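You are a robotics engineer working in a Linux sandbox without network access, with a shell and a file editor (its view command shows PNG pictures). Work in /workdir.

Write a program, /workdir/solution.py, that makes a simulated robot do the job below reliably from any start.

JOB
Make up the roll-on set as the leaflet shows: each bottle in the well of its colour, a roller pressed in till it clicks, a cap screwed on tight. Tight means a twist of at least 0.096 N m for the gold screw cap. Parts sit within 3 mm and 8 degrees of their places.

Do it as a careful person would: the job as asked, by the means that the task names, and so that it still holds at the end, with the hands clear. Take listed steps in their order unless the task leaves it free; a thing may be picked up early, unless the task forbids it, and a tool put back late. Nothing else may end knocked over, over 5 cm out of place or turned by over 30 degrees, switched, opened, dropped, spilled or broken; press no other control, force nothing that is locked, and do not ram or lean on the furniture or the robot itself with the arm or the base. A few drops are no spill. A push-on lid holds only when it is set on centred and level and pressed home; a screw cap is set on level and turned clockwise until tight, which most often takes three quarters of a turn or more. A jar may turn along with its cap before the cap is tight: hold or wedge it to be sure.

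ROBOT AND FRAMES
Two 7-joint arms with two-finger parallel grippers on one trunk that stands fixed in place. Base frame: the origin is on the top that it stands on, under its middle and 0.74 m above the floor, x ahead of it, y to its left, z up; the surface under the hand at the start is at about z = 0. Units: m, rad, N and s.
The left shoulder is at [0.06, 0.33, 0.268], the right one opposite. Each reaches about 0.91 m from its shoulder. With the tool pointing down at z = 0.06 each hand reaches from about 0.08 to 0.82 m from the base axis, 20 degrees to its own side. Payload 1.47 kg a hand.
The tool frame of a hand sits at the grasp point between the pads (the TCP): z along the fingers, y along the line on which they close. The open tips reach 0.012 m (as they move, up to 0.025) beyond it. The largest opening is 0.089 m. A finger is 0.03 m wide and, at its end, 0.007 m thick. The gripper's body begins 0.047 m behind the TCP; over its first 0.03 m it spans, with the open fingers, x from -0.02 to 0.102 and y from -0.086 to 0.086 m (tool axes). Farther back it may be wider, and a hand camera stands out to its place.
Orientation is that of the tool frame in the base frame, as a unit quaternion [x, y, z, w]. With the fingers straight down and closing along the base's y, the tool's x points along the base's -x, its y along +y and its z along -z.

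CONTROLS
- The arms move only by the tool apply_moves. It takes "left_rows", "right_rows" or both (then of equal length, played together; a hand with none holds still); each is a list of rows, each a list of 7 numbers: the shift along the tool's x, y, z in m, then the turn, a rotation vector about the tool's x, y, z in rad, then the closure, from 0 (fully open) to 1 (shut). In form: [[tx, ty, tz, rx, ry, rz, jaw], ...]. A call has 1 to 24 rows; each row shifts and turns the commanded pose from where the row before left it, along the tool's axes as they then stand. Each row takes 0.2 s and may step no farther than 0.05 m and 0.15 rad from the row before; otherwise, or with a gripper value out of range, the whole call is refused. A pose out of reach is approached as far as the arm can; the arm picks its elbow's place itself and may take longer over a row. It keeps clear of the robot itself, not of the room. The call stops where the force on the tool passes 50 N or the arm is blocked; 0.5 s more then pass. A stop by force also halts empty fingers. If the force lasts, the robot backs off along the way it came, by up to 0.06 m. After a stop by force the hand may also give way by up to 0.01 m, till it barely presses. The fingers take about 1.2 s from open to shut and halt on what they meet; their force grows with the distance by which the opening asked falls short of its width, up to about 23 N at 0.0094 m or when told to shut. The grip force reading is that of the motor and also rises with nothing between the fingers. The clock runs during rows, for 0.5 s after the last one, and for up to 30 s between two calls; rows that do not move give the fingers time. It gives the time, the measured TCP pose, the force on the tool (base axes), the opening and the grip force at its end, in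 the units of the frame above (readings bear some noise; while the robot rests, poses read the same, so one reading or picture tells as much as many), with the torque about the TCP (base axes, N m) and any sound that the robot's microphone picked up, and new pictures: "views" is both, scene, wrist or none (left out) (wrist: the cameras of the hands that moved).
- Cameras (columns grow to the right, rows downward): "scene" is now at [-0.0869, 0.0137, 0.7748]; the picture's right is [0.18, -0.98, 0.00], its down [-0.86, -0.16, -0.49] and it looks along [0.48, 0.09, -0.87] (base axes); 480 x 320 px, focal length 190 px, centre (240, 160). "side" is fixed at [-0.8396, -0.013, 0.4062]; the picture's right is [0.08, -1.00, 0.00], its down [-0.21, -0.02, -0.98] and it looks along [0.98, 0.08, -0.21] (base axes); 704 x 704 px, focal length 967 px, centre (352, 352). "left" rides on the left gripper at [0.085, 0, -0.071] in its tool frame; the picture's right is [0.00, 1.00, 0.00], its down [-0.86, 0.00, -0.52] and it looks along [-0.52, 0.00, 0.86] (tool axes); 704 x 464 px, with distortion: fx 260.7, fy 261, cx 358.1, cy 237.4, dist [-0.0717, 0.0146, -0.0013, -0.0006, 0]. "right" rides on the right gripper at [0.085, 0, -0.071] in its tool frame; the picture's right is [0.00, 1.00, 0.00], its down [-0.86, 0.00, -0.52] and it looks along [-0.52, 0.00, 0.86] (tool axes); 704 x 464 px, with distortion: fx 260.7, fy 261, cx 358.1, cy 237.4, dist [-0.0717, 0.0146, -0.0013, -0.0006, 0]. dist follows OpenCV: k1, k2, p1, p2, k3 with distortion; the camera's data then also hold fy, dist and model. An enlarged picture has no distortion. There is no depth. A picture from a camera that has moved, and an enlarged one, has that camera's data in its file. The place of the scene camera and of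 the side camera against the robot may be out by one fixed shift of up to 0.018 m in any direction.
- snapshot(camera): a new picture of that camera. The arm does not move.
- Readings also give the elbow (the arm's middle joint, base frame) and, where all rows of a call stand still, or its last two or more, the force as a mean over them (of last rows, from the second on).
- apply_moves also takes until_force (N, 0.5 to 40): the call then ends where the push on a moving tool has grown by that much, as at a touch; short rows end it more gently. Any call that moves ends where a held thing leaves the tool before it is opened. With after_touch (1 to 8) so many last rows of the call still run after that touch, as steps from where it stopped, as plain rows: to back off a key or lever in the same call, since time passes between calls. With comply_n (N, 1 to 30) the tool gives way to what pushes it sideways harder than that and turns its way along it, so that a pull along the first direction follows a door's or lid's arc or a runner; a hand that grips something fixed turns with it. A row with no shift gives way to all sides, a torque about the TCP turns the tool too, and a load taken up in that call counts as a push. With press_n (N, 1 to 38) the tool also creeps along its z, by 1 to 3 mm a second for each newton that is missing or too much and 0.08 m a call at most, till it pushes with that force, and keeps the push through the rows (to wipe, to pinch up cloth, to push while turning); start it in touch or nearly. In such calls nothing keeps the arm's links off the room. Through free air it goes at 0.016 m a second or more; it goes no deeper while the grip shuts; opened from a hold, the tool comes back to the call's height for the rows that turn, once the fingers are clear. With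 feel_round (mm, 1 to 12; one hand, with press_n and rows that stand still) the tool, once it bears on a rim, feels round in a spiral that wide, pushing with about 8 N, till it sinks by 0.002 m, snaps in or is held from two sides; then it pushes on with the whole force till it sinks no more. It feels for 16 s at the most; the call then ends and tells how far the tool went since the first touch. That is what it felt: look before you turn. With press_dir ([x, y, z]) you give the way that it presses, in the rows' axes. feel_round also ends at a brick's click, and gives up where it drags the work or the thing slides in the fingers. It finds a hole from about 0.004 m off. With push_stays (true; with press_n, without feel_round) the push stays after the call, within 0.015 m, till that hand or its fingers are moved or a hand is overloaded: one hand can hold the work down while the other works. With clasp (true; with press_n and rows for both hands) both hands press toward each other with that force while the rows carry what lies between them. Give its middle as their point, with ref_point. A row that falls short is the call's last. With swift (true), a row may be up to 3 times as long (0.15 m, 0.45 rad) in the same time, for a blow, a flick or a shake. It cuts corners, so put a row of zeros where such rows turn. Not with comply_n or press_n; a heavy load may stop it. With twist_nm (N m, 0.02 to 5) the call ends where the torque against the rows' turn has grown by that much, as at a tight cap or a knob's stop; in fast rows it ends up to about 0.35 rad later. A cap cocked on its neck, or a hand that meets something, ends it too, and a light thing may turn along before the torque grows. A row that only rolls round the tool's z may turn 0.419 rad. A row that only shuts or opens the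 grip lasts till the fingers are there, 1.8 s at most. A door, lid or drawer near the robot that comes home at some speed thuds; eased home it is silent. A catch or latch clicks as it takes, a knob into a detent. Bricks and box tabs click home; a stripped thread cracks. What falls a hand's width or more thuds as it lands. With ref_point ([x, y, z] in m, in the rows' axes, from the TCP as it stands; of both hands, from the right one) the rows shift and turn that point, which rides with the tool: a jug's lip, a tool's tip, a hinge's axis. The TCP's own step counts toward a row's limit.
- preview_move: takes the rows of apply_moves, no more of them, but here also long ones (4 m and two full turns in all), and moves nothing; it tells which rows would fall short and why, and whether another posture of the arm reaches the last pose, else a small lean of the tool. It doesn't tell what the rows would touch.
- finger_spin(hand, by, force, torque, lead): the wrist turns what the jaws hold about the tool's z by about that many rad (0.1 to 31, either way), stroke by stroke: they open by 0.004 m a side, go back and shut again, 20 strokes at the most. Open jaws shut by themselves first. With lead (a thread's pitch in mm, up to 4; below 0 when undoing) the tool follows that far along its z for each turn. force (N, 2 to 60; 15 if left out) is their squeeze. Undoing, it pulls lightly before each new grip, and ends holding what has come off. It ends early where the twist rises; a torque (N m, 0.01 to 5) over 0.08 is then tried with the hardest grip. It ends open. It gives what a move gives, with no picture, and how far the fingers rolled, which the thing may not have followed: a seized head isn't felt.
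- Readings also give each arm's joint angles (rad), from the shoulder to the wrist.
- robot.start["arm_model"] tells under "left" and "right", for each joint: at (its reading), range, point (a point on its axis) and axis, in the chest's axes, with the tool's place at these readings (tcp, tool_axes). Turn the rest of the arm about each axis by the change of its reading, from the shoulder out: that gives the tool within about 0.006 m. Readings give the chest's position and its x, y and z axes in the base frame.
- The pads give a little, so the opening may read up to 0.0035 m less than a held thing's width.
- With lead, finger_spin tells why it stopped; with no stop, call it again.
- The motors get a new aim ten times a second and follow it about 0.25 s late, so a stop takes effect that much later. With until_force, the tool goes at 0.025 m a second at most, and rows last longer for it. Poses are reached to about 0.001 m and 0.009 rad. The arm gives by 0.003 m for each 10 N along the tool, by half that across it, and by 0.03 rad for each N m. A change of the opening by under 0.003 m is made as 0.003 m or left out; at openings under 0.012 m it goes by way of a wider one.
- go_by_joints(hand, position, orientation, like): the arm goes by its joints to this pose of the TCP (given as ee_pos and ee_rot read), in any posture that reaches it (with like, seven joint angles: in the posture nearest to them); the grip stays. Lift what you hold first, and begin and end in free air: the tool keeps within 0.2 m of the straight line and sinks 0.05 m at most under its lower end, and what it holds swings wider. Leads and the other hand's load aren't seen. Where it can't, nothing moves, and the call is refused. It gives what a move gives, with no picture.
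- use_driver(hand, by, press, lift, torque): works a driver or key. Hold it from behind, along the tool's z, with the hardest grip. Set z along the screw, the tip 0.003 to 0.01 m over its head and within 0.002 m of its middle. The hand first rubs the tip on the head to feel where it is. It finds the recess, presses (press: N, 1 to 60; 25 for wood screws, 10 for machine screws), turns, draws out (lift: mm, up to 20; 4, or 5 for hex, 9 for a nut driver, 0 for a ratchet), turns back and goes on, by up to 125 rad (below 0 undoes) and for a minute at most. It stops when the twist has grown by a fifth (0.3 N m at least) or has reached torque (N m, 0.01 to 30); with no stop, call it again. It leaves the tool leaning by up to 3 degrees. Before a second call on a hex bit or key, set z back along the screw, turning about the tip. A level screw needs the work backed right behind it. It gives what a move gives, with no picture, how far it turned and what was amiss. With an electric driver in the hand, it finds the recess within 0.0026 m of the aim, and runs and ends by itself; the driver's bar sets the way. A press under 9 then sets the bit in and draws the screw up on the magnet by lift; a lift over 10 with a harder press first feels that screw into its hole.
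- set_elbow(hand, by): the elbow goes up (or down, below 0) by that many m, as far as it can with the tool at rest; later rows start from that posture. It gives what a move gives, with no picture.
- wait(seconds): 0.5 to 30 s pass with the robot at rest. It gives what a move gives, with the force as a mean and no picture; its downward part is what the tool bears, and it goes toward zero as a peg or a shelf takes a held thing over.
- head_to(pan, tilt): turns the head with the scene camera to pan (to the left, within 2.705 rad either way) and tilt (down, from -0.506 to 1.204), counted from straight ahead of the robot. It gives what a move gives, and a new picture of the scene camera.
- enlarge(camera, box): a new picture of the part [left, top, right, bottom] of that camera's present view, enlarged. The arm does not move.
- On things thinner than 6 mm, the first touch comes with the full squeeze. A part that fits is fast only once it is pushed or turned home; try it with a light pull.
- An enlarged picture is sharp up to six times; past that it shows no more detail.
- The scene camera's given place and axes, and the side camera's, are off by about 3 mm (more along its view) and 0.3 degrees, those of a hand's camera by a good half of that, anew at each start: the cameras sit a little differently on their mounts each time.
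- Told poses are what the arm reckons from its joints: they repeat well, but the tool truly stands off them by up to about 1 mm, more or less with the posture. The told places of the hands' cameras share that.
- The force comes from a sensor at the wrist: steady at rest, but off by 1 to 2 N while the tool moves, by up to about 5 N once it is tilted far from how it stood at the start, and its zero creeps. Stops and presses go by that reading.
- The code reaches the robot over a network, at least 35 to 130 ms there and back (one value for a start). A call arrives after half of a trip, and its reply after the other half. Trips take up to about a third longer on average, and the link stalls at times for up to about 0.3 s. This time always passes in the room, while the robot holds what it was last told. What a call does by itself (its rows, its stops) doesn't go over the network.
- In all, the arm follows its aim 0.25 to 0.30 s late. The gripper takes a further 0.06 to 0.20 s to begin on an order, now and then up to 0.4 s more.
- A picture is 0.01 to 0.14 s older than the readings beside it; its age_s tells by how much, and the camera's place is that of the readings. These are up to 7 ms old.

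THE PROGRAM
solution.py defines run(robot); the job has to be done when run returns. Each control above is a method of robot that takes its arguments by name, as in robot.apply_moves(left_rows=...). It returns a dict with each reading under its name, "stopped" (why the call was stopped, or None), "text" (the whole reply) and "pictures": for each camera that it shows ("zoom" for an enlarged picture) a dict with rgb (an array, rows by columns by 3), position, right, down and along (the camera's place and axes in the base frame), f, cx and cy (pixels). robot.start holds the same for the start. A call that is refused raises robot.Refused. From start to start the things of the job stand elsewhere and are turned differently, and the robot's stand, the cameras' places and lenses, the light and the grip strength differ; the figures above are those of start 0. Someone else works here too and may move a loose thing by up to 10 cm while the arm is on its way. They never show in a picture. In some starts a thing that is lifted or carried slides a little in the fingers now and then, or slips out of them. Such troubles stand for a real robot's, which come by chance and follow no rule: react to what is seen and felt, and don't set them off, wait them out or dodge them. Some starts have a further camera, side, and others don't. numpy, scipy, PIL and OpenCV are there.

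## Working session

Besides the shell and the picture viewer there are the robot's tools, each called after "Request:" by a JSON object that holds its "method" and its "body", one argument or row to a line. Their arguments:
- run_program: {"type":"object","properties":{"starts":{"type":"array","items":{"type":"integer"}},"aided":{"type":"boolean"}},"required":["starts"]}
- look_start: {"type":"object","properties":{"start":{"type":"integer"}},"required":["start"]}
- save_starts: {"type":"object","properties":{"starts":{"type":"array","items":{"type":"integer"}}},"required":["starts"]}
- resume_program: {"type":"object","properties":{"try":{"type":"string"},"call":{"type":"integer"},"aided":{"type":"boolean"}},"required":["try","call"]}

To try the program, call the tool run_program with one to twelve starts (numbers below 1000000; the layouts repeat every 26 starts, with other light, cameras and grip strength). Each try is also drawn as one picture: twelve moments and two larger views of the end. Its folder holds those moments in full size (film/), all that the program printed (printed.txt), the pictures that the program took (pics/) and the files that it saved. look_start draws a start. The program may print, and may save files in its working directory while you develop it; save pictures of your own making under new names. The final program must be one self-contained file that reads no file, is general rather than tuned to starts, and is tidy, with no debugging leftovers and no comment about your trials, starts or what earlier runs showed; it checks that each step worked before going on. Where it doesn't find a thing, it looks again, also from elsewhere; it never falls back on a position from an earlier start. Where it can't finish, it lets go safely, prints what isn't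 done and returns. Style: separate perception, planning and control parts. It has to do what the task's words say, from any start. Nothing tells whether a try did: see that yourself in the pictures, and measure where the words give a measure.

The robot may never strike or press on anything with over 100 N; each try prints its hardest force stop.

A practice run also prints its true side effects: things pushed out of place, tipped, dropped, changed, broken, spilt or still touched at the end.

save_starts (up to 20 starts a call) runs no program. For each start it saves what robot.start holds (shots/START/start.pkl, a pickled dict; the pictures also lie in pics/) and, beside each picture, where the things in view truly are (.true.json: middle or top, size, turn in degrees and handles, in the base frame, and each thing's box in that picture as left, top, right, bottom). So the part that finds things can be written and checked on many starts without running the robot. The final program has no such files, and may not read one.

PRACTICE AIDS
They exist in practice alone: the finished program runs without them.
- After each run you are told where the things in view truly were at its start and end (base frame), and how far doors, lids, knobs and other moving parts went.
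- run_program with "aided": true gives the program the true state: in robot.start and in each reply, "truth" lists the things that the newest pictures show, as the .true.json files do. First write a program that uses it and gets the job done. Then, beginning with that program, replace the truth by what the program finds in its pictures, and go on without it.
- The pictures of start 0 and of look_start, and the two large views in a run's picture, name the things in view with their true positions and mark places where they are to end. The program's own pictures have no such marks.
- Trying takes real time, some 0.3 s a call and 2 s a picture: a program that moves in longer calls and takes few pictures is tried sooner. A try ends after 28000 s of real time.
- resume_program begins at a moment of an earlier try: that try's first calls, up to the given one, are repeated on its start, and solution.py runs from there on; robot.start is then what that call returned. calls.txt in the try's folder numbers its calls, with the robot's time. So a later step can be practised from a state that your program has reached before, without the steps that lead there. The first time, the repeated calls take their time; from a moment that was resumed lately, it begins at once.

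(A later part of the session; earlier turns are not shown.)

```bash
cd /workdir; cat dev/src/60_control.py dev/src/70_job.py
```

```text
# ======================================================================================
# CONTROL
# ======================================================================================

class Trouble(Exception):
    """A step did not work out."""


class NoWay(Trouble):
    """An arm found no clear way to a posture."""


class Hand:
    """One arm with its gripper and its camera. `load` is the part it holds, in the tool frame."""

    def __init__(self, robot, side):
        self.robot, self.side = robot, side
        self.arm = Arm(robot.start["arm_model"][side], np.array(robot.start["chest position"]))
        self.lens = robot.start["pictures"][side]
        self.camera = Camera()
        self.read(robot.start)
        self.aim, self.asked_opening = self.pose, FULL_OPENING
        self.load, self.load_width = None, 0.0

    def read(self, reply):
        self.pose = pose(reply[f"{self.side}_ee_pos"], Rotation.from_quat(reply[f"{self.side}_ee_rot"]).as_matrix())
        self.posture = np.array(reply[f"{self.side}_joint angles"])
        self.opening = reply[f"{self.side}_opening"]
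        self.force = np.array(reply[f"{self.side}_ft_force"])
        self.moment = np.array(reply[f"{self.side}_moment"])
        return reply

    def settle(self, reply, aim=None):
        """Keep track of the commanded pose and of the load; after a stop or a push, only the measured pose is known."""
        astray = aim is None or reply["stopped"] or norm(aim[:3, 3] - self.pose[:3, 3]) > 1.2 * MM \
            or norm(rotation_between(aim, self.pose)) > 0.012
        self.aim = self.pose if astray else aim
        if self.load is not None and not self.holds(self.load_width):
            lost, self.load = self.load, None
            raise Trouble(f"the {lost.name} left the {self.side} hand")
        return reply

    def rest(self):
        self.settle(self.read(self.robot.wait(seconds=1)))

    def go(self, posture, tool=None, halvings=2):
        """Turn the joints evenly to a posture, in halves if need be; tell whether the arm got there."""
        tool = self.arm.tool(posture) if tool is None else tool
        try:
            reply = self.read(self.robot.go_by_joints(
                hand=self.side, position=tool[:3, 3].tolist(), like=posture.tolist(),
                orientation=Rotation.from_matrix(tool[:3, :3]).as_quat().tolist()))
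        except self.robot.Refused:
            return halvings and self.go((self.posture + posture) / 2, None, halvings - 1) and self.go(posture, tool, halvings - 1)
        if self.settle(reply, tool)["stopped"]:
            raise Trouble(f"the {self.side} arm was stopped: {reply['stopped']}")
        return np.abs(self.posture - posture).max() < 0.5

    def spheres(self):
        hand = hand_spheres(self.opening)
        return hand if self.load is None else np.vstack([hand, cover(self.load)])

    def fingers(self):
        return Body("fingers", fingers(self.opening), self.pose)

    def held(self):
        """The part in the hand, in the base frame."""
        return Part(self.load.colour, self.pose @ self.load.pose)

    def holds(self, width):
        return width - 0.005 < self.opening < width + 0.009

    def height_over(self, goal):
        return self.pose[2, 3] - goal[2, 3]

    def rows(self, goal, step):
        turning = rotation_between(self.aim, goal)
        shift = goal[:3, 3] - self.aim[:3, 3]
        count = int(min(24, max(norm(shift) / step, norm(turning) / 0.12) + 1))
        stages = [between(self.aim, goal, i / count) for i in range(count)]
        return [[*(shift / count @ stage[:3, :3]), *(turning / count), self.closure] for stage in stages]

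    @property
    def closure(self):
        return float(np.clip(1 - self.asked_opening / FULL_OPENING, 0, 1))

    def play(self, rows, **options):
        rows = np.array(rows, float).tolist()
        return self.read(self.robot.apply_moves(**{f"{self.side}_rows": rows}, **options))

    def slide(self, goal, step=0.025, **options):
        """Move the tool straight to a pose, and tell whether it got there without a stop."""
        return not self.settle(self.play(self.rows(goal, step), **options), goal)["stopped"]

    def press(self, force, rows):
        """Creep straight down, or push with this force, giving way to the sides; tell whether something snapped."""
        reply = self.settle(self.play([[0, 0, 0, 0, 0, 0, self.closure]] * rows, press_n=force, comply_n=1,
                                      press_dir=(-self.pose[2, :3]).tolist()))
        return any(sound in line for line in reply["text"].splitlines() if "heard" in line for sound in ("snap", "click"))

    def spin(self, angle, torque):
        """Turn what stands between the fingers along its thread, and return by how much."""
        reply = self.settle(self.read(self.robot.finger_spin(
            hand=self.side, by=angle, torque=torque, lead=float(np.sign(angle)) * THREAD_PITCH / MM)))
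        self.asked_opening = self.opening
        return abs(reply["fingers rolled"])

    def twist(self, torque):
        """Roll the shut tool on by small steps, and tell whether it comes to exert this torque."""
        before = self.moment
        for _ in range(8):
            self.slide(self.aim @ pose(rotation=turn(Z, 0.04)))
            if abs((self.moment - before) @ self.pose[:3, 2]) > torque:
                return True
        return False

    def touch_down(self, goal, step=0.025):
        """Move the tool toward a pose until it touches something, and ease off."""
        if not self.slide(goal, step, until_force=3):
            self.slide(shifted(self.aim, 0.8 * MM * Z))

    def grip(self, opening):
        self.asked_opening = opening
        self.play([[0, 0, 0, 0, 0, 0, self.closure]])

    def grasp(self, load, width):
        """Shut the fingers on a part, and tell whether they met it."""
        self.grip(0)
        if self.holds(width):
            self.load, self.load_width = load, self.opening
        return self.load is not None

    def release(self, slack=0.012):
        self.load = None
        self.grip(min(self.opening + slack, FULL_OPENING))

    def look(self):
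        return View(self.robot.snapshot(camera=self.side)["pictures"][self.side], self.camera)

    def zoom(self, point, radius):
        """An enlarged picture of the ball about a point."""
        local = to_local(self.pose @ CAMERA_MOUNT, point)
        lens, (height, width) = self.lens, self.lens["rgb"].shape[:2]
        plane = local[:2] / max(local[2], 0.01)
        squared = min(plane @ plane, 3.0)
        pixel = (lens["cx"], lens["cy"]) + lens["f"] * plane * (1 + lens["dist"][0] * squared + lens["dist"][1] * squared ** 2)
        half = np.clip(lens["f"] * radius * np.sqrt(1 + squared) / max(local[2], 0.01) / height, 1 / 12, 0.49)
        half = half * np.array([width, height])
        pixel = np.clip(pixel, half, (width, height) - half)
        box = np.r_[pixel - half, pixel + half].round().astype(int).tolist()
        return View(self.robot.enlarge(camera=self.side, box=box)["pictures"]["zoom"], self.camera)


class Arms:
    """Moves the two arms through the room, clear of things and of each other."""

    def __init__(self, robot, hands, planner):
        self.robot, self.hands, self.planner = robot, hands, planner
        self.seeds = itertools.count()

    def postures(self):
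        return {side: hand.posture for side, hand in self.hands.items()}

    def other(self, hand):
        return self.hands[OTHER[hand.side]]

    def room(self, hand):
        other = self.other(hand)
        occupied = self.planner.space(other.side, other.spheres()).occupied(other.posture, ARM_BERTH)
        return self.planner.space(hand.side, hand.spheres(), occupied)

    def travel(self, hand, posture, tool=None):
        """Take a hand to a posture while the other one stays where it is; after a refusal, by a wider way."""
        for margin in (0.018, 0.033, 0.048):
            path = self.room(hand).path(hand.posture, posture, margin, next(self.seeds))
            if path and all(hand.go(waypoint) for waypoint in path[:-1]) and hand.go(posture, tool):
                return
        raise NoWay(f"there is no clear way for the {hand.side} arm")

    def bring(self, hand, posture, tool=None):
        """Take a hand to a posture, once the other one has made way."""
        other = self.other(hand)
        berth = self.planner.berth(hand.side, posture, self.postures())
        try:
            if berth is not None and berth is not other.posture:
                self.travel(other, berth)
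            self.travel(hand, posture, tool)
        except NoWay:
            self.park(hand)
            self.park(other, [] if berth is None else [berth])
            self.travel(hand, posture, tool)

    def park(self, hand, preferred=()):
        """Take a hand high above the table, if there is a way."""
        for posture in [*preferred, *self.planner.parks(hand.side)][:4]:
            if np.abs(posture - hand.posture).max() < 0.2:
                return
            if self.room(hand).gaps(posture)[0] > 0.02:
                with contextlib.suppress(NoWay):
                    return self.travel(hand, posture)

    def turn_head_from(self, place):
        """Turn the head so that the plate under its mast shows its narrow side to a place."""
        mast, bearing = self.planner.scene.mast, np.arctan2(place[1], place[0])
        if abs(heading(bearing) @ mast.pose[:3, 0]) > 0.35:
            for hand in self.hands.values():
                self.park(hand)
            pan = bearing - np.copysign(np.pi / 2, bearing)
            reply = self.robot.head_to(pan=float(pan), tilt=self.robot.start["head pan, tilt"][1])
            mast.pose = pose(rotation=turn(Z, reply["head pan, tilt"][0]))


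# ======================================================================================
# JOB
# ======================================================================================

class Surveyor:
    """Looks the table over with the hands' cameras and keeps the scene up to date."""

    LOOKOUTS = (("left", 0.3, 0.18), ("right", 0.3, -0.12), ("left", 0.45, 0.25), ("right", 0.42, -0.02))
    STATIONS = ((0.2, 0.045, 1), (-0.18, 0.045, 1), (0.17, -0.05, -1), (-0.15, -0.05, -1))
    SPARE_STATIONS = ((0.32, 0.2, 1), (-0.03, 0.12, 1), (-0.3, -0.1, -1), (0.36, -0.1, -1), (0, 0, -1), (0.1, 0.12, -1))

    def __init__(self, arms, planner, scene):
        self.arms, self.planner, self.scene = arms, planner, scene

    def find_board(self):
        for side, x, y in self.LOOKOUTS:
            hand = self.arms.hands[side]
            _, posture = self.planner.reach(side, [(pose((x, y, 0.34), frame(-Z, -X)), 0)], hand.posture, back=0)
            if posture is None:
                continue
            self.arms.bring(hand, posture)
            view = hand.look()
            found = find_stand(view)
            if found:
                self.scene.board, self.scene.wells = refine_stand([view], *found).pose, found[1]
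                return
        raise Trouble("the stand was not found")

    def visit(self, u, v, facing, hands=None):
        """Bring a hand to a station over the board, and return it; each hand has its own end of the board."""
        board = self.scene.board
        tool = board @ pose((u, v, 0.32), frame(-Z, facing * Y))
        for hand in hands or sorted(self.arms.hands.values(), key=lambda hand: -u * to_local(board, hand.arm.shoulder)[0]):
            _, posture = self.planner.reach(hand.side, [(tool, 0)], hand.posture, back=0)
            if posture is not None:
                self.arms.bring(hand, posture)
                return hand
        return None

    def calibrate(self, hand):
        """Learn the camera's white from the marble, and its place from the fingertips; return a view."""
        for station in sorted(self.STATIONS, key=lambda station: (-station[2], station[0] * hand.arm.shoulder[1] < 0)):
            if self.visit(*station, hands=[hand]):
                hand.camera.white = white_of(hand.look(), self.scene.board)
                offset, share = camera_offset(hand.zoom(hand.pose[:3, 3], 0.055), hand.opening)
                if share > 0.35:
                    hand.camera.offset = offset
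                    return hand.look()
        raise Trouble(f"the {hand.side} camera could not be calibrated")

    def first_survey(self):
        self.find_board()
        self.take_stock([self.calibrate(hand) for hand in self.arms.hands.values()])

    def second_survey(self):
        """Find everything anew, as it may have been moved."""
        for _ in range(2):
            views = [hand.look() for hand in (self.visit(*station) for station in self.STATIONS[:2]) if hand]
            for view in views:
                view.screens = self.scene.fitted()
            if views and refine_stand(views, self.scene.board, self.scene.wells).share > 0.5:
                return self.take_stock(views)
            self.find_board()
        raise Trouble("the stand is not seen clearly")

    def take_stock(self, views):
        """Place the board and the leaflet by views from in front of them, then find all loose parts."""
        self.scene.board = refine_stand(views, self.scene.board, self.scene.wells).pose
        self.scene.leaflet = find_leaflet(views, self.scene.board) or self.scene.leaflet
        self.survey(list(KIND_OF_COLOUR))

    def survey(self, colours, stations=STATIONS):
        """Find the loose parts of these colours anew."""
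        scene, taken, places = self.scene, [], []
        others = [part for part in scene.loose if part.colour not in colours]
        known = scene.known() + others
        for u, v, facing in stations:
            hand = self.visit(u, v, facing)
            if hand is None:
                continue
            wide, zooms, centres = hand.look(), [], []
            fresh = [wide.on_level(pixel, 0.02) for colour in colours for pixel in spots(wide, colour, scene.board, known)]
            places = fresh + places
            for place in places:
                near = abs(to_local(scene.board, place)[0] - 1.5 * u) < 0.3 or stations is not self.STATIONS
                if near and wide.shows(wide.project(place), 8) and all(norm(place - centre) > 0.022 for centre in centres):
                    centres.append(place)
                    zooms.append(hand.zoom(place, 0.055))
            taken.append((wide, zooms))
        scene.loose = others + find_parts(colours, taken, scene.board, known)

    def loose(self, colour):
        """The loose parts of a colour; where none is known, look again, also from elsewhere."""
        for stations in (None, self.STATIONS, self.SPARE_STATIONS):
            if stations:
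                self.survey([colour], stations)
            parts = [part for part in self.scene.loose if part.colour == colour]
            if parts:
                return parts
        raise Trouble(f"no {colour} {KIND_OF_COLOUR[colour].name} was found")

    def forget(self, colour):
        self.scene.loose = [part for part in self.scene.loose if part.colour != colour]


class Handler:
    """Takes parts up and turns them, by passing them on, laying them down or pushing them, until they can be fitted."""

    def __init__(self, arms, planner, scene, surveyor):
        self.arms, self.planner, self.scene, self.surveyor = arms, planner, scene, surveyor
        self.failed_picks = []

    def fetch(self, colour):
        """Return a hand that holds a part of this colour from the top."""
        for _ in range(10):
            self.empty_hands()
            pick = self.choose(colour)
            hand = self.arms.hands[pick.side]
            try:
                self.approach(hand, pick)
            except NoWay:
                self.failed_picks.append(pick)
                continue
            pick = self.confirmed(hand, pick)
            if pick and pick.use == PUSH:
                self.push(hand, pick)
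            elif pick:
                self.take_up(hand, pick)
                if pick.use != SHIFT:
                    return hand if pick.use == FIT else self.pass_on(hand)
        raise Trouble(f"no {colour} {KIND_OF_COLOUR[colour].name} could be taken up")

    def choose(self, colour):
        parts = self.surveyor.loose(colour)
        pick = self.planner.pick(parts, self.arms.postures(), self.failed_picks)
        nearest = pick.part if pick else min(parts, key=lambda part: norm(part.centre))
        if norm(nearest.centre) < 0.14 and (pick is None or pick.cost > 3):
            self.arms.turn_head_from(nearest.centre)
            pick = self.planner.pick(parts, self.arms.postures(), self.failed_picks)
        if pick is None:
            raise Trouble(f"there is no room to take up the {nearest.name}")
        return pick

    def approach(self, hand, pick):
        hand.grip(pick.opening)
        self.arms.bring(hand, pick.posture, backed_off(pick.tool, pick.back))
        if pick.back > HOVER:
            hand.slide(backed_off(pick.tool, HOVER))

    def confirmed(self, hand, pick):
        """The pick as a close look corrects it; None if the part is gone or lies the other way round."""
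        view = hand.zoom(pick.part.centre, 0.75 * pick.part.kind.length + 0.005)
        view.screens = [hand.fingers(), *self.scene.bodies(but=pick.part)]
        part = refit(pick.part, view)
        if part is None:
            self.retreat(hand, pick)
            self.failed_picks.append(pick)
            self.surveyor.forget(pick.part.colour)
            return None
        righted = right_way_round(part, [view], doubt=0.12) if pick.use in (FIT, PASS) else part
        self.scene.loose[self.scene.loose.index(pick.part)] = righted
        if righted is not part:
            self.retreat(hand, pick)
            return None
        return replace(pick, part=part)

    def retreat(self, hand, pick, step=0.025):
        hand.slide(backed_off(pick.tool, pick.back), step)

    def seize(self, hand, pick):
        """Come in and shut the fingers; tell whether they hold the part."""
        hand.slide(backed_off(pick.tool, 0.05))
        arrived = hand.slide(pick.tool, until_force=4) or norm(hand.pose[:3, 3] - pick.tool[:3, 3]) < 2.5 * MM
        if arrived and hand.grasp(Part(pick.part.colour, inverse(pick.hold)), pick.width):
            return True
        hand.grip(pick.opening)
        self.retreat(hand, pick)
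        return False

    def take_up(self, hand, pick):
        if not self.seize(hand, pick):
            self.failed_picks.append(pick)
            raise Trouble(f"the {hand.side} hand missed the {pick.part.name}")
        self.scene.loose.remove(pick.part)
        self.retreat(hand, pick, step=0.012)

    def grope(self, part):
        """Feel for a part that may sit at this pose unseen; return the hand that then holds it there, or None."""
        self.empty_hands()
        pick = self.planner.pick([part], self.arms.postures(), uses=[FIT])
        if pick is None:
            return None
        hand = self.arms.hands[pick.side]
        self.approach(hand, pick)
        return hand if self.seize(hand, pick) else None

    def push(self, hand, pick):
        """Push a part slowly out of a cramped place."""
        self.failed_picks.append(pick)
        hand.slide(backed_off(pick.tool, 0.04))
        hand.touch_down(pick.tool)
        hand.slide(shifted(hand.aim, pick.shove), step=0.002, until_force=5)
        hand.slide(backed_off(shifted(hand.aim, -0.003 * unit(pick.shove)), pick.back))
        hand.grip(0.04)
        self.surveyor.forget(pick.part.colour)

    def meet(self, giver, taker):
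        """Bring the two hands together for a pass."""
        for give, take in self.planner.meetings_by_ease(giver.side, giver.load, self.arms.postures())[:4]:
            with contextlib.suppress(NoWay):
                self.arms.bring(giver, give)
                return self.arms.travel(taker, take)
        raise Trouble(f"there is no place to pass the {giver.load.name} on")

    def pass_on(self, giver):
        """Pass the held part to the other hand, which takes it from the top; return that hand."""
        taker, kind = self.arms.other(giver), giver.load.kind
        taker.grip(kind.widths[2] + 0.010)
        self.meet(giver, taker)
        part, views = giver.held(), []
        for _ in range(2):
            views.append(taker.zoom(part.centre, 0.6 * kind.length + 0.008))
            views[-1].screens = [giver.fingers(), taker.fingers()]
            part = fit_held(giver.held(), giver.pose, views, spread((2.5, 1.5, 2.5), (1, 6, 1)))
            tool = min(taking_tools(giver.pose, part.pose, kind), key=lambda tool: norm(rotation_between(taker.pose, tool)))
            taker.slide(backed_off(tool, kind.length / 2 - kind.upper + 0.008))
        arrived = taker.slide(tool, until_force=4) or norm(taker.pose[:3, 3] - tool[:3, 3]) < 2.5 * MM
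        if not (arrived and taker.grasp(Part(part.colour, inverse(tool) @ part.pose), kind.widths[0])):
            taker.grip(kind.widths[2] + 0.010)
            taker.slide(backed_off(tool, STANDOFF))
            raise Trouble(f"the {taker.side} hand did not get the {part.name}")
        giver.release(kind.widths[2] + 0.010 - giver.opening)
        giver.slide(backed_off(giver.aim, STANDOFF))
        self.arms.park(giver)
        return taker

    def empty_hands(self):
        for hand in self.arms.hands.values():
            if hand.load is not None:
                self.lay_down(hand)

    def lay_down(self, hand):
        """Lay the held part down gently where there is room round it."""
        load = hand.load
        hanging = Part(load.colour, pose(rotation=frame(-Z, -X)) @ load.pose)
        for place in self.planner.open_places()[:24:2]:
            tools = [(yawed(resting_pose(hanging, place), yaw * DEG) @ inverse(load.pose), 0) for yaw in range(0, 360, 45)]
            tool, posture = self.planner.reach(hand.side, tools, hand.posture, hand.spheres())
            if tool is not None:
                with contextlib.suppress(NoWay):
                    self.arms.bring(hand, posture, backed_off(tool, HOVER))
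                    break
        else:
            raise Trouble(f"there is no room to lay the {load.name} down")
        hand.slide(shifted(tool, 0.02 * Z))
        hand.touch_down(shifted(tool, -0.004 * Z), step=0.002)
        hand.release(0.014)
        hand.slide(backed_off(hand.aim, HOVER))
        self.surveyor.forget(load.colour)
```

```bash
cd /workdir; cat dev/src/75_fit.py; cat dev/full.py dev/log.py dev/build.sh
```

```text
class Fitter:
    """Does the leaflet's three steps: seats a bottle, presses a roller in, screws a cap on."""

    SEARCH = np.array([(0, 0), (1, 0), (-1, 0), (0, 1), (0, -1), (2, 0), (-2, 0), (1.2, 1), (-1.2, -1), (1.2, -1), (-1.2, 1)])
    TIGHT, AIMED_TORQUE = 0.125, 0.14
    THREAD_ANGLE = 2 * np.pi * (CAP_LOOSE - CAP_HOME) / THREAD_PITCH

    def __init__(self, arms, planner, scene, handler):
        self.arms, self.planner, self.scene, self.handler = arms, planner, scene, handler
        self.lost_over = set()

    def set_in(self, colour, oil, height, rise, rim, entered):
        """Bring a part to its place `height` over the middle of an oil's bottle; return the hand and the tool's goal.

        A part that left the hand over this place may have fallen into it, so the hand first feels for it there.
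        """
        if (colour, oil) in self.lost_over:
            self.lost_over.remove((colour, oil))
            hand = self.handler.grope(Part(colour, self.scene.well(oil) @ pose(height * Z)))
            if hand:
                return hand, hand.aim
        hand = self.handler.fetch(colour)
        if colour == "gold":
            self.arms.park(self.arms.other(hand))
        try:
            goal = self.line_up(hand, oil, height, rise)
            self.feel_in(hand, goal, rim, entered)
        finally:
            if hand.load is None:
                self.lost_over.add((colour, oil))
        return hand, goal

    def line_up(self, hand, colour, height, rise):
        """Hover over a well and look; return the tool pose that puts the held part `height` over the bottle's middle."""
        scene, kind = self.scene, hand.load.kind

        def tools(well):
            yaws = np.arange(0, 360, 30 if kind.round else 90) * DEG
            return [well @ pose(height * Z, turn(Z, yaw)) @ inverse(hand.load.pose) for yaw in yaws]

        rated = [(tool, 2 * tool[:3, 0] @ scene.board[:3, 1]) for tool in tools(scene.well(colour))]
        tool, posture = self.planner.reach(hand.side, rated, hand.posture, hand.spheres(), back=rise)
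        if tool is None:
            raise Trouble(f"the {hand.side} hand cannot reach the {colour} well")
        self.arms.bring(hand, posture, backed_off(tool, rise))
        view = hand.zoom(hand.held().centre, 0.6 * kind.length + 0.008)
        view.screens = [hand.fingers()]
        held = fit_held(hand.held(), hand.pose, [view], spread((0.5, 0.3, 2), (0.5, 1, 0.5)))
        hand.load = Part(held.colour, inverse(hand.pose) @ held.pose)
        view = hand.zoom(scene.well(colour)[:3, 3], 0.075)
        view.screens = [hand.fingers(), held, *scene.fitted()]
        found = refine_stand([view], scene.board, scene.wells, close=True)
        if sorted(found.shares)[-2] < GOOD_SHARE:
            raise Trouble("the stand is not where it was")
        well = found.pose @ inverse(scene.board) @ scene.well(colour)
        scene.board = pose(found.pose[:3, 3] * (1, 1, 0), frame(Z, found.pose[:3, 0]))
        return min(tools(pose(well[:3, 3], scene.board[:3, :3])), key=lambda other: norm(rotation_between(tool, other)))

    def feel_in(self, hand, goal, rim, entered):
        """Lower the held part until it is no more than `entered` over its goal; from a rim, try a little to the side."""
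        for offset in self.SEARCH * 2.2 * MM:
            aim = goal @ pose((*offset, 0))
            hand.slide(shifted(aim, (rim + 0.012) * Z))
            hand.slide(shifted(aim, (rim - 0.002) * Z), until_force=2)
            hand.press(4, 14)
            if hand.height_over(goal) < -0.008:
                raise Trouble(f"there is nothing under the {hand.load.name}")
            if hand.height_over(goal) < entered:
                return
            hand.slide(shifted(hand.aim, 0.012 * Z))
        raise Trouble(f"the {hand.load.name} did not go into its place")

    def leave(self, hand):
        hand.release()
        hand.slide(shifted(hand.aim, 0.06 * Z))

    def seat_bottle(self, oil):
        hand, goal = self.set_in(oil, oil, height=0, rise=0.105, rim=STAND_TOP - WELL_FLOOR, entered=0.011)
        for _ in range(4):
            before = hand.height_over(goal)
            hand.press(6, 10)
            if before - hand.height_over(goal) < 1.5 * MM:
                break
        if hand.height_over(goal) > 8 * MM:
            raise Trouble(f"the {oil} bottle stuck in its well")
        self.leave(hand)

    def press_roller(self, oil):
        hand, _ = self.set_in("pale", oil, height=ROLLER_HOME, rise=0.05, rim=0.0095, entered=0.0055)
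        if not any(hand.press(force, 6) for force in range(9, 31, 3)):
            raise Trouble(f"the roller did not click into the {oil} bottle")
        hand.slide(shifted(hand.aim, 0.004 * Z))
        self.leave(hand)

    def screw_cap(self, oil):
        hand, goal = self.set_in("gold", oil, height=CAP_LOOSE, rise=0.056, rim=0.017, entered=0.011)
        width, grip_height = CAPS.widths[0], CAPS.upper + tip_reach(CAPS.widths[0])
        place = to_world(goal, hand.load.centre)
        hand.release(0.010)
        hand.slide(pose(place + grip_height * Z, frame(-Z, goal[:3, 0])))
        turned = 0
        for _ in range(4):
            turned += hand.spin(1.2 * self.THREAD_ANGLE, self.AIMED_TORQUE)
            hand.grip(0)
            if not hand.holds(width):
                raise Trouble(f"the cap fell off the {oil} bottle")
            if hand.twist(self.TIGHT):
                if turned > 0.6 * self.THREAD_ANGLE:
                    return self.leave(hand)
                break
        hand.spin(-1.3 * self.THREAD_ANGLE, 0.3)
        hand.grasp(Part("gold", pose(grip_height * Z, turn(X, np.pi))), width)
        raise Trouble(f"the cap did not screw tight onto the {oil} bottle")


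class Job:
    """Works through the leaflet, step by step, and recovers from what goes wrong."""

    ROUNDS, TRIES, MOST_SETBACKS = 3, 2, 20

    def __init__(self, robot):
        self.hands = {side: Hand(robot, side) for side in OTHER}
        arms = {side: hand.arm for side, hand in self.hands.items()}
        self.scene = Scene(arms.values(), robot.start["head pan, tilt"][0])
        planner = Planner(arms, self.scene)
        self.arms = Arms(robot, self.hands, planner)
        self.surveyor = Surveyor(self.arms, planner, self.scene)
        self.handler = Handler(self.arms, planner, self.scene, self.surveyor)
        self.fitter = Fitter(self.arms, planner, self.scene, self.handler)
        self.steps = self.fitter.seat_bottle, self.fitter.press_roller, self.fitter.screw_cap
        self.failures, self.setbacks = (Trouble, robot.Refused), 0

    def attempt(self, action, *arguments):
        """Do something, and tell whether it worked."""
        try:
            action(*arguments)
        except self.failures as trouble:
            print(f"Setback: {trouble}")
            self.setbacks += 1
            return False
        return True

    def do(self):
        if not any(self.attempt(self.surveyor.first_survey) for _ in range(3)):
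            return
        for done, step in enumerate(self.steps):
            for _, oil, _ in itertools.product(range(self.ROUNDS), OIL_COLOURS, range(self.TRIES)):
                if self.scene.stacks[oil] == done and self.setbacks < self.MOST_SETBACKS:
                    if self.attempt(step, oil):
                        self.scene.stacks[oil] += 1
                    else:
                        self.recover()

    def recover(self):
        """Draw the hands back, lay down what they hold, and look the table over anew."""
        for hand in self.hands.values():
            self.attempt(hand.rest)
            if hand.load is None:
                self.attempt(hand.release)
            if hand.pose[2, 3] < 0.2:
                self.attempt(hand.slide, backed_off(hand.aim, 0.06))
        self.attempt(self.handler.empty_hands)
        self.attempt(self.surveyor.second_survey)

    def finish(self):
        for hand in self.hands.values():
            self.attempt(self.arms.park, hand)
        lacking = [f"{colour}: {', '.join(('bottle', 'roller', 'cap')[count:])}" for colour, count in self.scene.stacks.items() if count < 3]
        print(f"Not done - {'; '.join(lacking)}" if lacking else "The set is made up.")


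def run(robot):
    job = Job(robot)
    job.do()
    job.finish()
import traceback
RESUME=None
MAX_REAL=3600; Job.MOST_SETBACKS=5
def instrument(R,job):
    global fit_held
    def truth_of(part):
        if not R.truth: return None
        word=part.kind.name if part.kind is not BOTTLES else part.colour+' roll'
        T=[t for t in things(R) if word in t['name']]
        return min(T,key=lambda t:norm(np.array(t['centre'])-part.centre)) if T else None
    plain=fit_held; HELD=[]
    def fh(part,tool,views,freedom):
        got=plain(part,tool,views,freedom); t=truth_of(part); A=tool[:3,:3]
        note('  held',part.name,len(views),'fit',got and ((got.centre-part.centre)@A*1e3).round(1),got and round(((got.axis-part.axis)@A)@np.cross(Y,part.axis@A)/DEG,1),
             'true',t and (((np.array(t['centre'])-part.centre)@A*1e3).round(1),t['tilt'],round(angle_between(part.axis,Z)/DEG)))
        HELD.append(dict(n=R.n,colour=part.colour,pose=part.pose,tool=tool,truth=t,views=len(views),openings={s:h.opening for s,h in job.hands.items()},poses={s:h.pose for s,h in job.hands.items()},cams={s:(h.camera.white,h.camera.offset) for s,h in job.hands.items()}))
        pickle.dump(HELD,open('held.pkl','wb'))
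        return got
    fit_held=fh
    def wrap(cls,name,before=None,after=None):
        f=getattr(cls,name)
        def g(*a,**k):
            if before: before(*a,**k)
            r=f(*a,**k)
            if after: after(r,*a,**k)
            return r
        setattr(cls,name,g)
    G={}
    def lined(goal,F,hand,colour,*a):
        G['goal']=goal; t=truth_of(Part(colour,job.scene.well(colour))) if hand.load.kind is not BOTTLES else None
        note('  lined',hand.side,'well-true',t and ((to_world(goal,hand.load.centre)-t['centre'])[:2]*1e3).round(1),'dz %.1f'%((to_world(goal,hand.load.centre)[2]-job.scene.well(colour)[2,3]-a[0])*1e3))
    wrap(Fitter,'line_up',after=lined)
    wrap(Hand,'press',after=lambda r,h,f,rows: note('   press',f,((h.pose[:3,3]-G['goal'][:3,3])@G['goal'][:3,:3]*(1e3,1e3,-1e3)).round(1),h.force,r))
    wrap(Hand,'spin',after=lambda r,h,*a: note('   spin',r,((h.pose[:3,3]-G['goal'][:3,3])*1e3).round(1)))
    wrap(Hand,'twist',after=lambda r,h,*a: note('   twist',r,h.moment))
    wrap(Handler,'approach',before=lambda H,hand,pk: note(' pick',pk.part.name,pk.side,pk.use,pk.part.centre.round(3),'tilt %.0f flat %d cost %.1f open %.0f pitch %.0f lean %.0f back %.2f'%(angle_between(pk.part.axis,Z)/DEG,pk.part.flat,pk.cost,pk.opening*1e3,angle_between(pk.hold[:3,2],-Z)/DEG,angle_between(pk.tool[:3,2],-Z)/DEG,pk.back),pk.shove.round(3) if pk.use==PUSH else ''))
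    wrap(Handler,'confirmed',after=lambda r,H,hand,pk: r or note('  NOT AS THOUGHT','flipped' if any(p.colour==pk.part.colour for p in job.scene.loose) else 'gone'))
    wrap(Handler,'seize',after=lambda r,H,hand,pk: note('  taken' if r else '  MISSED',hand.opening))
    wrap(Arms,'turn_head_from',after=lambda r,*a: note('  HEAD',R.last['head pan, tilt']))
    wrap(Handler,'lay_down',before=lambda H,hand: note(' lay down',hand.load.name))
    wrap(Surveyor,'survey',after=lambda r,S,colours,*a: note('surveyed',[(p.colour,p.centre.round(3).tolist(),round(angle_between(p.axis,Z)/DEG),int(p.flat)) for p in job.scene.loose if p.colour in colours]))
    def attempt(self,action,*arguments):
        if time.time()-T0>MAX_REAL: self.setbacks=99
        if action in self.steps: checkpoint(R,job.hands,job.scene,str(R.n)); note('STEP',action.__name__,*arguments)
        try: action(*arguments)
        except self.failures as trouble:
            self.setbacks+=1; print(f'#{R.n} Setback: {trouble}'); note('SETBACK',trouble,[f.name for f in traceback.extract_tb(trouble.__traceback__) if f.name not in 'g']); return False
        return True
    Job.attempt=attempt
def run(robot):
    if RESUME:
        R,hands,scene,P,arms,S,H=restore(robot,RESUME); job=Job(R)
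        job.hands,job.scene,job.arms,job.surveyor,job.handler=hands,scene,arms,S,H; F=job.fitter=Fitter(arms,P,scene,H); job.steps=F.seat_bottle,F.press_roller,F.screw_cap
        S.first_survey=lambda: None
    else:
        R=Logged(robot); job=Job(R)
    instrument(R,job)
    job.do(); job.finish(); note('END'); print('refusals',sum('refused' in l for l in open('events.txt'))); print('real %.0f s'%(time.time()-T0))
import time, pickle
np.set_printoptions(precision=4,suppress=True,linewidth=200)
T0=time.time(); RR=[None]
def note(*a):
    R=RR[0]
    with open('events.txt','a') as f: print('#%d t%.0f r%.0f'%(R.n,R.last['time'],time.time()-T0),*a,file=f)
class Logged:
    """dev: counts calls and prints stops and sounds"""
    def __init__(self,robot,verbose=False): self.r=robot; RR[0]=self; self.start=robot.start; self.Refused=robot.Refused; self.n=0; self.quiet=False; self.verbose=verbose; self.last=robot.start; self.truth=robot.start.get('truth')
    def __getattr__(self,name):
        f=getattr(self.r,name)
        def call(**k):
            try: rep=f(**k)
            except self.Refused as e:
                note('  refused',name,e)
                raise
            self.n+=1
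            if 'time' in rep:
                self.last=rep; side=k.get('hand') or ('left' if 'left_rows' in k else 'right' if 'right_rows' in k else None)
                if side:
                    a={x:(np.round(v,3).tolist() if x in ('like','position') else np.round(np.sum(v,0)[:6],4).tolist()+[len(v),round(v[-1][6],2)] if 'rows' in x else v) for x,v in k.items() if x not in ('orientation','hand','press_dir')}
                    with open('trace.txt','a') as t: print(self.n,rep['time'],name,side,a,'->',rep[side+'_ee_pos'],rep[side+'_joint angles'],rep[side+'_ft_force'],rep[side+'_opening'],rep['stopped'] or '',file=t)
            if rep.get('truth'): self.truth=rep['truth']
            snd=[l for l in rep['text'].split('\n') if 'sound' in l.lower() or 'hear' in l.lower()]
            if (rep.get('stopped') or snd) and not self.quiet: note('  %s: %s %s'%(name,(rep.get('stopped') or '').replace('; the commanded pose now lies on the row\'s line, as far along as the tool got','').replace('the force on the tool changed by as much as was asked','FORCE'),snd or ''))
            return rep
        return call
def things(R):
    t=R.truth; return t['things'] if isinstance(t,dict) else t
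def true_near(R,p,word=''):
    T=[t for t in things(R) if word in t['name']]
    if not T: return None
    t=min(T,key=lambda t:norm(np.array(t['centre'])-p)); return (p-t['centre'])*1e3,t['tilt'],t['yaw']
def setup(robot):
    R=Logged(robot); hands={s:Hand(R,s) for s in OTHER}; A={s:h.arm for s,h in hands.items()}
    scene=Scene(A.values(),robot.start['head pan, tilt'][0]); P=Planner(A,scene); arms=Arms(R,hands,P); S=Surveyor(arms,P,scene); H=Handler(arms,P,scene,S)
    return R,hands,scene,P,arms,S,H
def bare_hand(robot,side):
    R=Logged(robot); h=Hand.__new__(Hand); h.robot,h.side=R,side; h.read(robot.start); h.aim=h.pose; h.asked_opening=0; h.load=None
    return R,h
def tail(R): return ' | '.join(l for l in R.last['text'].split('\n') if not l.startswith(('left','right','chest','head','time')))

def checkpoint(R,hands,scene,name):
    parts=lambda L:[(p.colour,p.pose,p.flat) for p in L]
    st=dict(start=R.start,mast=scene.mast.pose,board=scene.board,wells=scene.wells,leaflet=scene.leaflet.pose,loose=parts(scene.loose),stacks=dict(scene.stacks),n=R.n,
        hands={s:dict(white=h.camera.white,offset=h.camera.offset,aim=h.aim,asked=h.asked_opening,load=h.load and (h.load.colour,h.load.pose)) for s,h in hands.items()})
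    pickle.dump(st,open(f'ckpt_{name}.pkl','wb')); note('checkpoint',name,'call',R.n)
def restore(robot,path):
    st=pickle.load(open('/workdir/runs/'+path+'.pkl','rb'))
    class Shim:
        start=st['start']; Refused=robot.Refused
        def __getattr__(self,n): return getattr(robot,n)
    R,hands,scene,P,arms,S,H=setup(Shim()); R.n=st['n']
    scene.mast.pose=st.get('mast',scene.mast.pose)
    scene.board,scene.wells,scene.leaflet=st['board'],st['wells'],Body('leaflet',LEAFLET,st['leaflet'])
    scene.loose=[Part(*p) for p in st['loose']]; scene.stacks={c:L if isinstance(L,int) else len(L) for c,L in st['stacks'].items()}
    rep=robot.start if 'left_ee_pos' in robot.start else R.wait(seconds=0.5)
    for s,h in hands.items():
        d=st['hands'][s]; h.read(rep); h.camera.white,h.camera.offset,h.aim,h.asked_opening=d['white'],d['offset'],d['aim'],d['asked']; h.load=d['load'] and Part(*d['load']); h.load_width=h.opening
    return R,hands,scene,P,arms,S,H
def explain(P,hand,other,q):
    sp=P.space(hand.side,hand.spheres()); c,r=sp.occupied(q); oc,orr=P.space(other.side,other.spheres()).occupied(other.posture); out={}
    for b in P.scene.robot_bodies:
        d=b.distance(c[2:])-r[2:]; out[b.name+'%.0f'%np.sign(b.centre[1])]=(round(d.min()*1e3),int(d.argmin()+2))
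    d=norm(c[:,None]-oc)-r[:,None]-orr; out['other']=(round(d.min()*1e3),[int(i) for i in np.unravel_index(d.argmin(),d.shape)])
    return out
#!/bin/bash
# usage: build.sh [extra dev files appended]
cd /workdir; cat dev/src/*.py > dev/sol.py; cat dev/sol.py "$@" > solution.py
```

```bash
cd /workdir; grep -n -E "^#(10[4-9]|11[0-9]|12[0-9]) " runs/037_start33/events.txt | cut -c1-260; grep -E "^(11[2-9]|12[0-4]) " runs/037_start33/trace.txt | cut -c1-330; ls runs/037_start33 runs/037_start33/pics | head -80
```

```text
23:#104 t133 r272 checkpoint 104 call 104
24:#104 t133 r272 STEP seat_bottle blue
25:#104 t133 r272  pick blue bottle left pass [0.435 0.398 0.014] tilt 90 flat 1 cost 1.8 open 40 pitch 90 lean 0 back 0.08 
26:#110 t146 r291   taken 0.0279
27:#117 t171 r346   held blue bottle 1 fit [0. 0. 0.] 0.0 true (array([ 1.2,  0.9, 21.8]), 58, 45)
28:#119 t172 r350   held blue bottle 2 fit [0. 0. 0.] 0.0 true (array([ 1.2,  0.9, 21.8]), 58, 45)
29:#121 t175 r355   apply_moves: stopped in row 1 (right hand): FORCE 
30:#123 t177 r359 SETBACK the right hand did not get the blue bottle ['attempt', 'seat_bottle', 'set_in', 'fetch', 'pass_on']
31:#128 t184 r370  lay down blue bottle
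112 148.9 apply_moves right {'right_rows': [0.0, 0.0, 0.0, 0.0, 0.0, 0.0, 1, 0.57]} -> [0.3144, 0.1114, 0.1347] [1.152, 0.244, -0.112, 2.016, 0.042, 0.89, 1.808] [0.2, 0.1, -0.1] 0.0372 
113 162.3 go_by_joints right {'position': [0.32, -0.18, 0.33], 'like': [1.029, -0.664, -0.354, 2.288, -0.216, 1.489, -2.902]} -> [0.32, -0.1798, 0.3297] [1.026, -0.665, -0.353, 2.29, -0.215, 1.487, -2.902] [0.3, 0.6, 0.3] 0.0372 
114 165.3 go_by_joints left {'position': [0.282, 0.222, 0.109], 'like': [-0.276, -0.201, 0.192, 2.723, 0.694, 1.241, 0.502]} -> [0.2822, 0.2215, 0.1089] [-0.251, -0.199, 0.171, 2.721, 0.688, 1.237, 0.51] [0.1, 0.4, -0.7] 0.0279 
115 168.2 go_by_joints right {'position': [0.469, -0.018, 0.355], 'like': [1.069, -0.313, -0.214, 2.299, -1.205, 0.737, -1.142]} -> [0.4687, -0.0171, 0.3555] [1.012, -0.309, -0.164, 2.299, -1.189, 0.726, -1.147] [-0.6, -0.3, 1.0] 0.0372 
116 171.0 go_by_joints right {'position': [0.263, 0.137, 0.168], 'like': [1.111, 0.04, -0.076, 2.309, -2.195, -0.013, 0.618]} -> [0.2621, 0.137, 0.1679] [1.054, 0.038, -0.017, 2.314, -2.178, -0.009, 0.604] [-2.0, 0.8, -0.1] 0.0372 
118 172.3 apply_moves right {'right_rows': [0.0253, -0.0009, 0.0163, -0.004, -0.0003, 0.0059, 2, 0.57]} -> [0.246, 0.1596, 0.1559] [1.089, 0.096, 0.014, 2.286, -2.105, 0.049, 0.576] [-1.5, 0.9, 0.1] 0.0372 
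120 173.5 apply_moves right {'right_rows': [0.0, 0.0, 0.0, 0.0, 0.0, 0.0, 1, 0.57]} -> [0.2459, 0.1595, 0.1563] [1.087, 0.094, 0.014, 2.286, -2.108, 0.047, 0.579] [-1.4, 0.7, 0.0] 0.0372 
121 174.9 apply_moves right {'right_rows': [-0.0, -0.0, 0.039, 0.0, 0.0, 0.0, 2, 0.57], 'until_force': 4} -> [0.2494, 0.1657, 0.1491] [1.079, 0.131, 0.028, 2.255, -2.154, 0.054, 0.627] [-1.6, 0.6, 0.7] 0.0367 stopped in row 1 (right hand): the force on the tool changed by as much as was asked; the commanded pose now lies on the 
122 175.8 apply_moves right {'right_rows': [0.0, 0.0, 0.0, 0.0, 0.0, 0.0, 1, 0.57]} -> [0.2495, 0.1657, 0.1492] [1.079, 0.131, 0.03, 2.257, -2.157, 0.056, 0.63] [-1.5, 1.0, 0.7] 0.0367 
123 176.8 apply_moves right {'right_rows': [-0.0004, -0.0003, -0.026, -0.0034, 0.0009, 0.0023, 2, 0.57]} -> [0.2414, 0.149, 0.1669] [1.079, 0.037, 0.017, 2.33, -2.101, 0.038, 0.572] [-1.5, 0.7, -0.5] 0.0372 
runs/037_start33:
calls.txt
ckpt_104.pkl
ckpt_177.pkl
ckpt_210.pkl
ckpt_260.pkl
ckpt_291.pkl
ckpt_326.pkl
ckpt_361.pkl
ckpt_394.pkl
ckpt_456.pkl
ckpt_491.pkl
ckpt_528.pkl
ckpt_54.pkl
ckpt_567.pkl
ckpt_70.pkl
events.txt
film
film.png
held.pkl
pics
printed.txt
solution.py
trace.txt

runs/037_start33/pics:
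000_left.json
000_left.png
000_right.json
000_right.png
000_scene.json
000_scene.png
000_side.json
000_side.png
002_left.json
002_left.png
004_left.json
004_left.png
005_zoom.json
005_zoom.png
006_left.json
006_left.png
009_right.json
009_right.png
010_zoom.json
010_zoom.png
011_right.json
011_right.png
013_left.json
013_left.png
014_zoom.json
014_zoom.png
015_zoom.json
015_zoom.png
016_zoom.json
016_zoom.png
017_zoom.json
017_zoom.png
018_zoom.json
018_zoom.png
019_zoom.json
019_zoom.png
021_right.json
021_right.png
022_zoom.json
022_zoom.png
023_zoom.json
023_zoom.png
024_zoom.json
024_zoom.png
025_zoom.json
025_zoom.png
026_zoom.json
026_zoom.png
028_zoom.json
028_zoom.png
029_zoom.json
029_zoom.png
031_left.json
031_left.png
```

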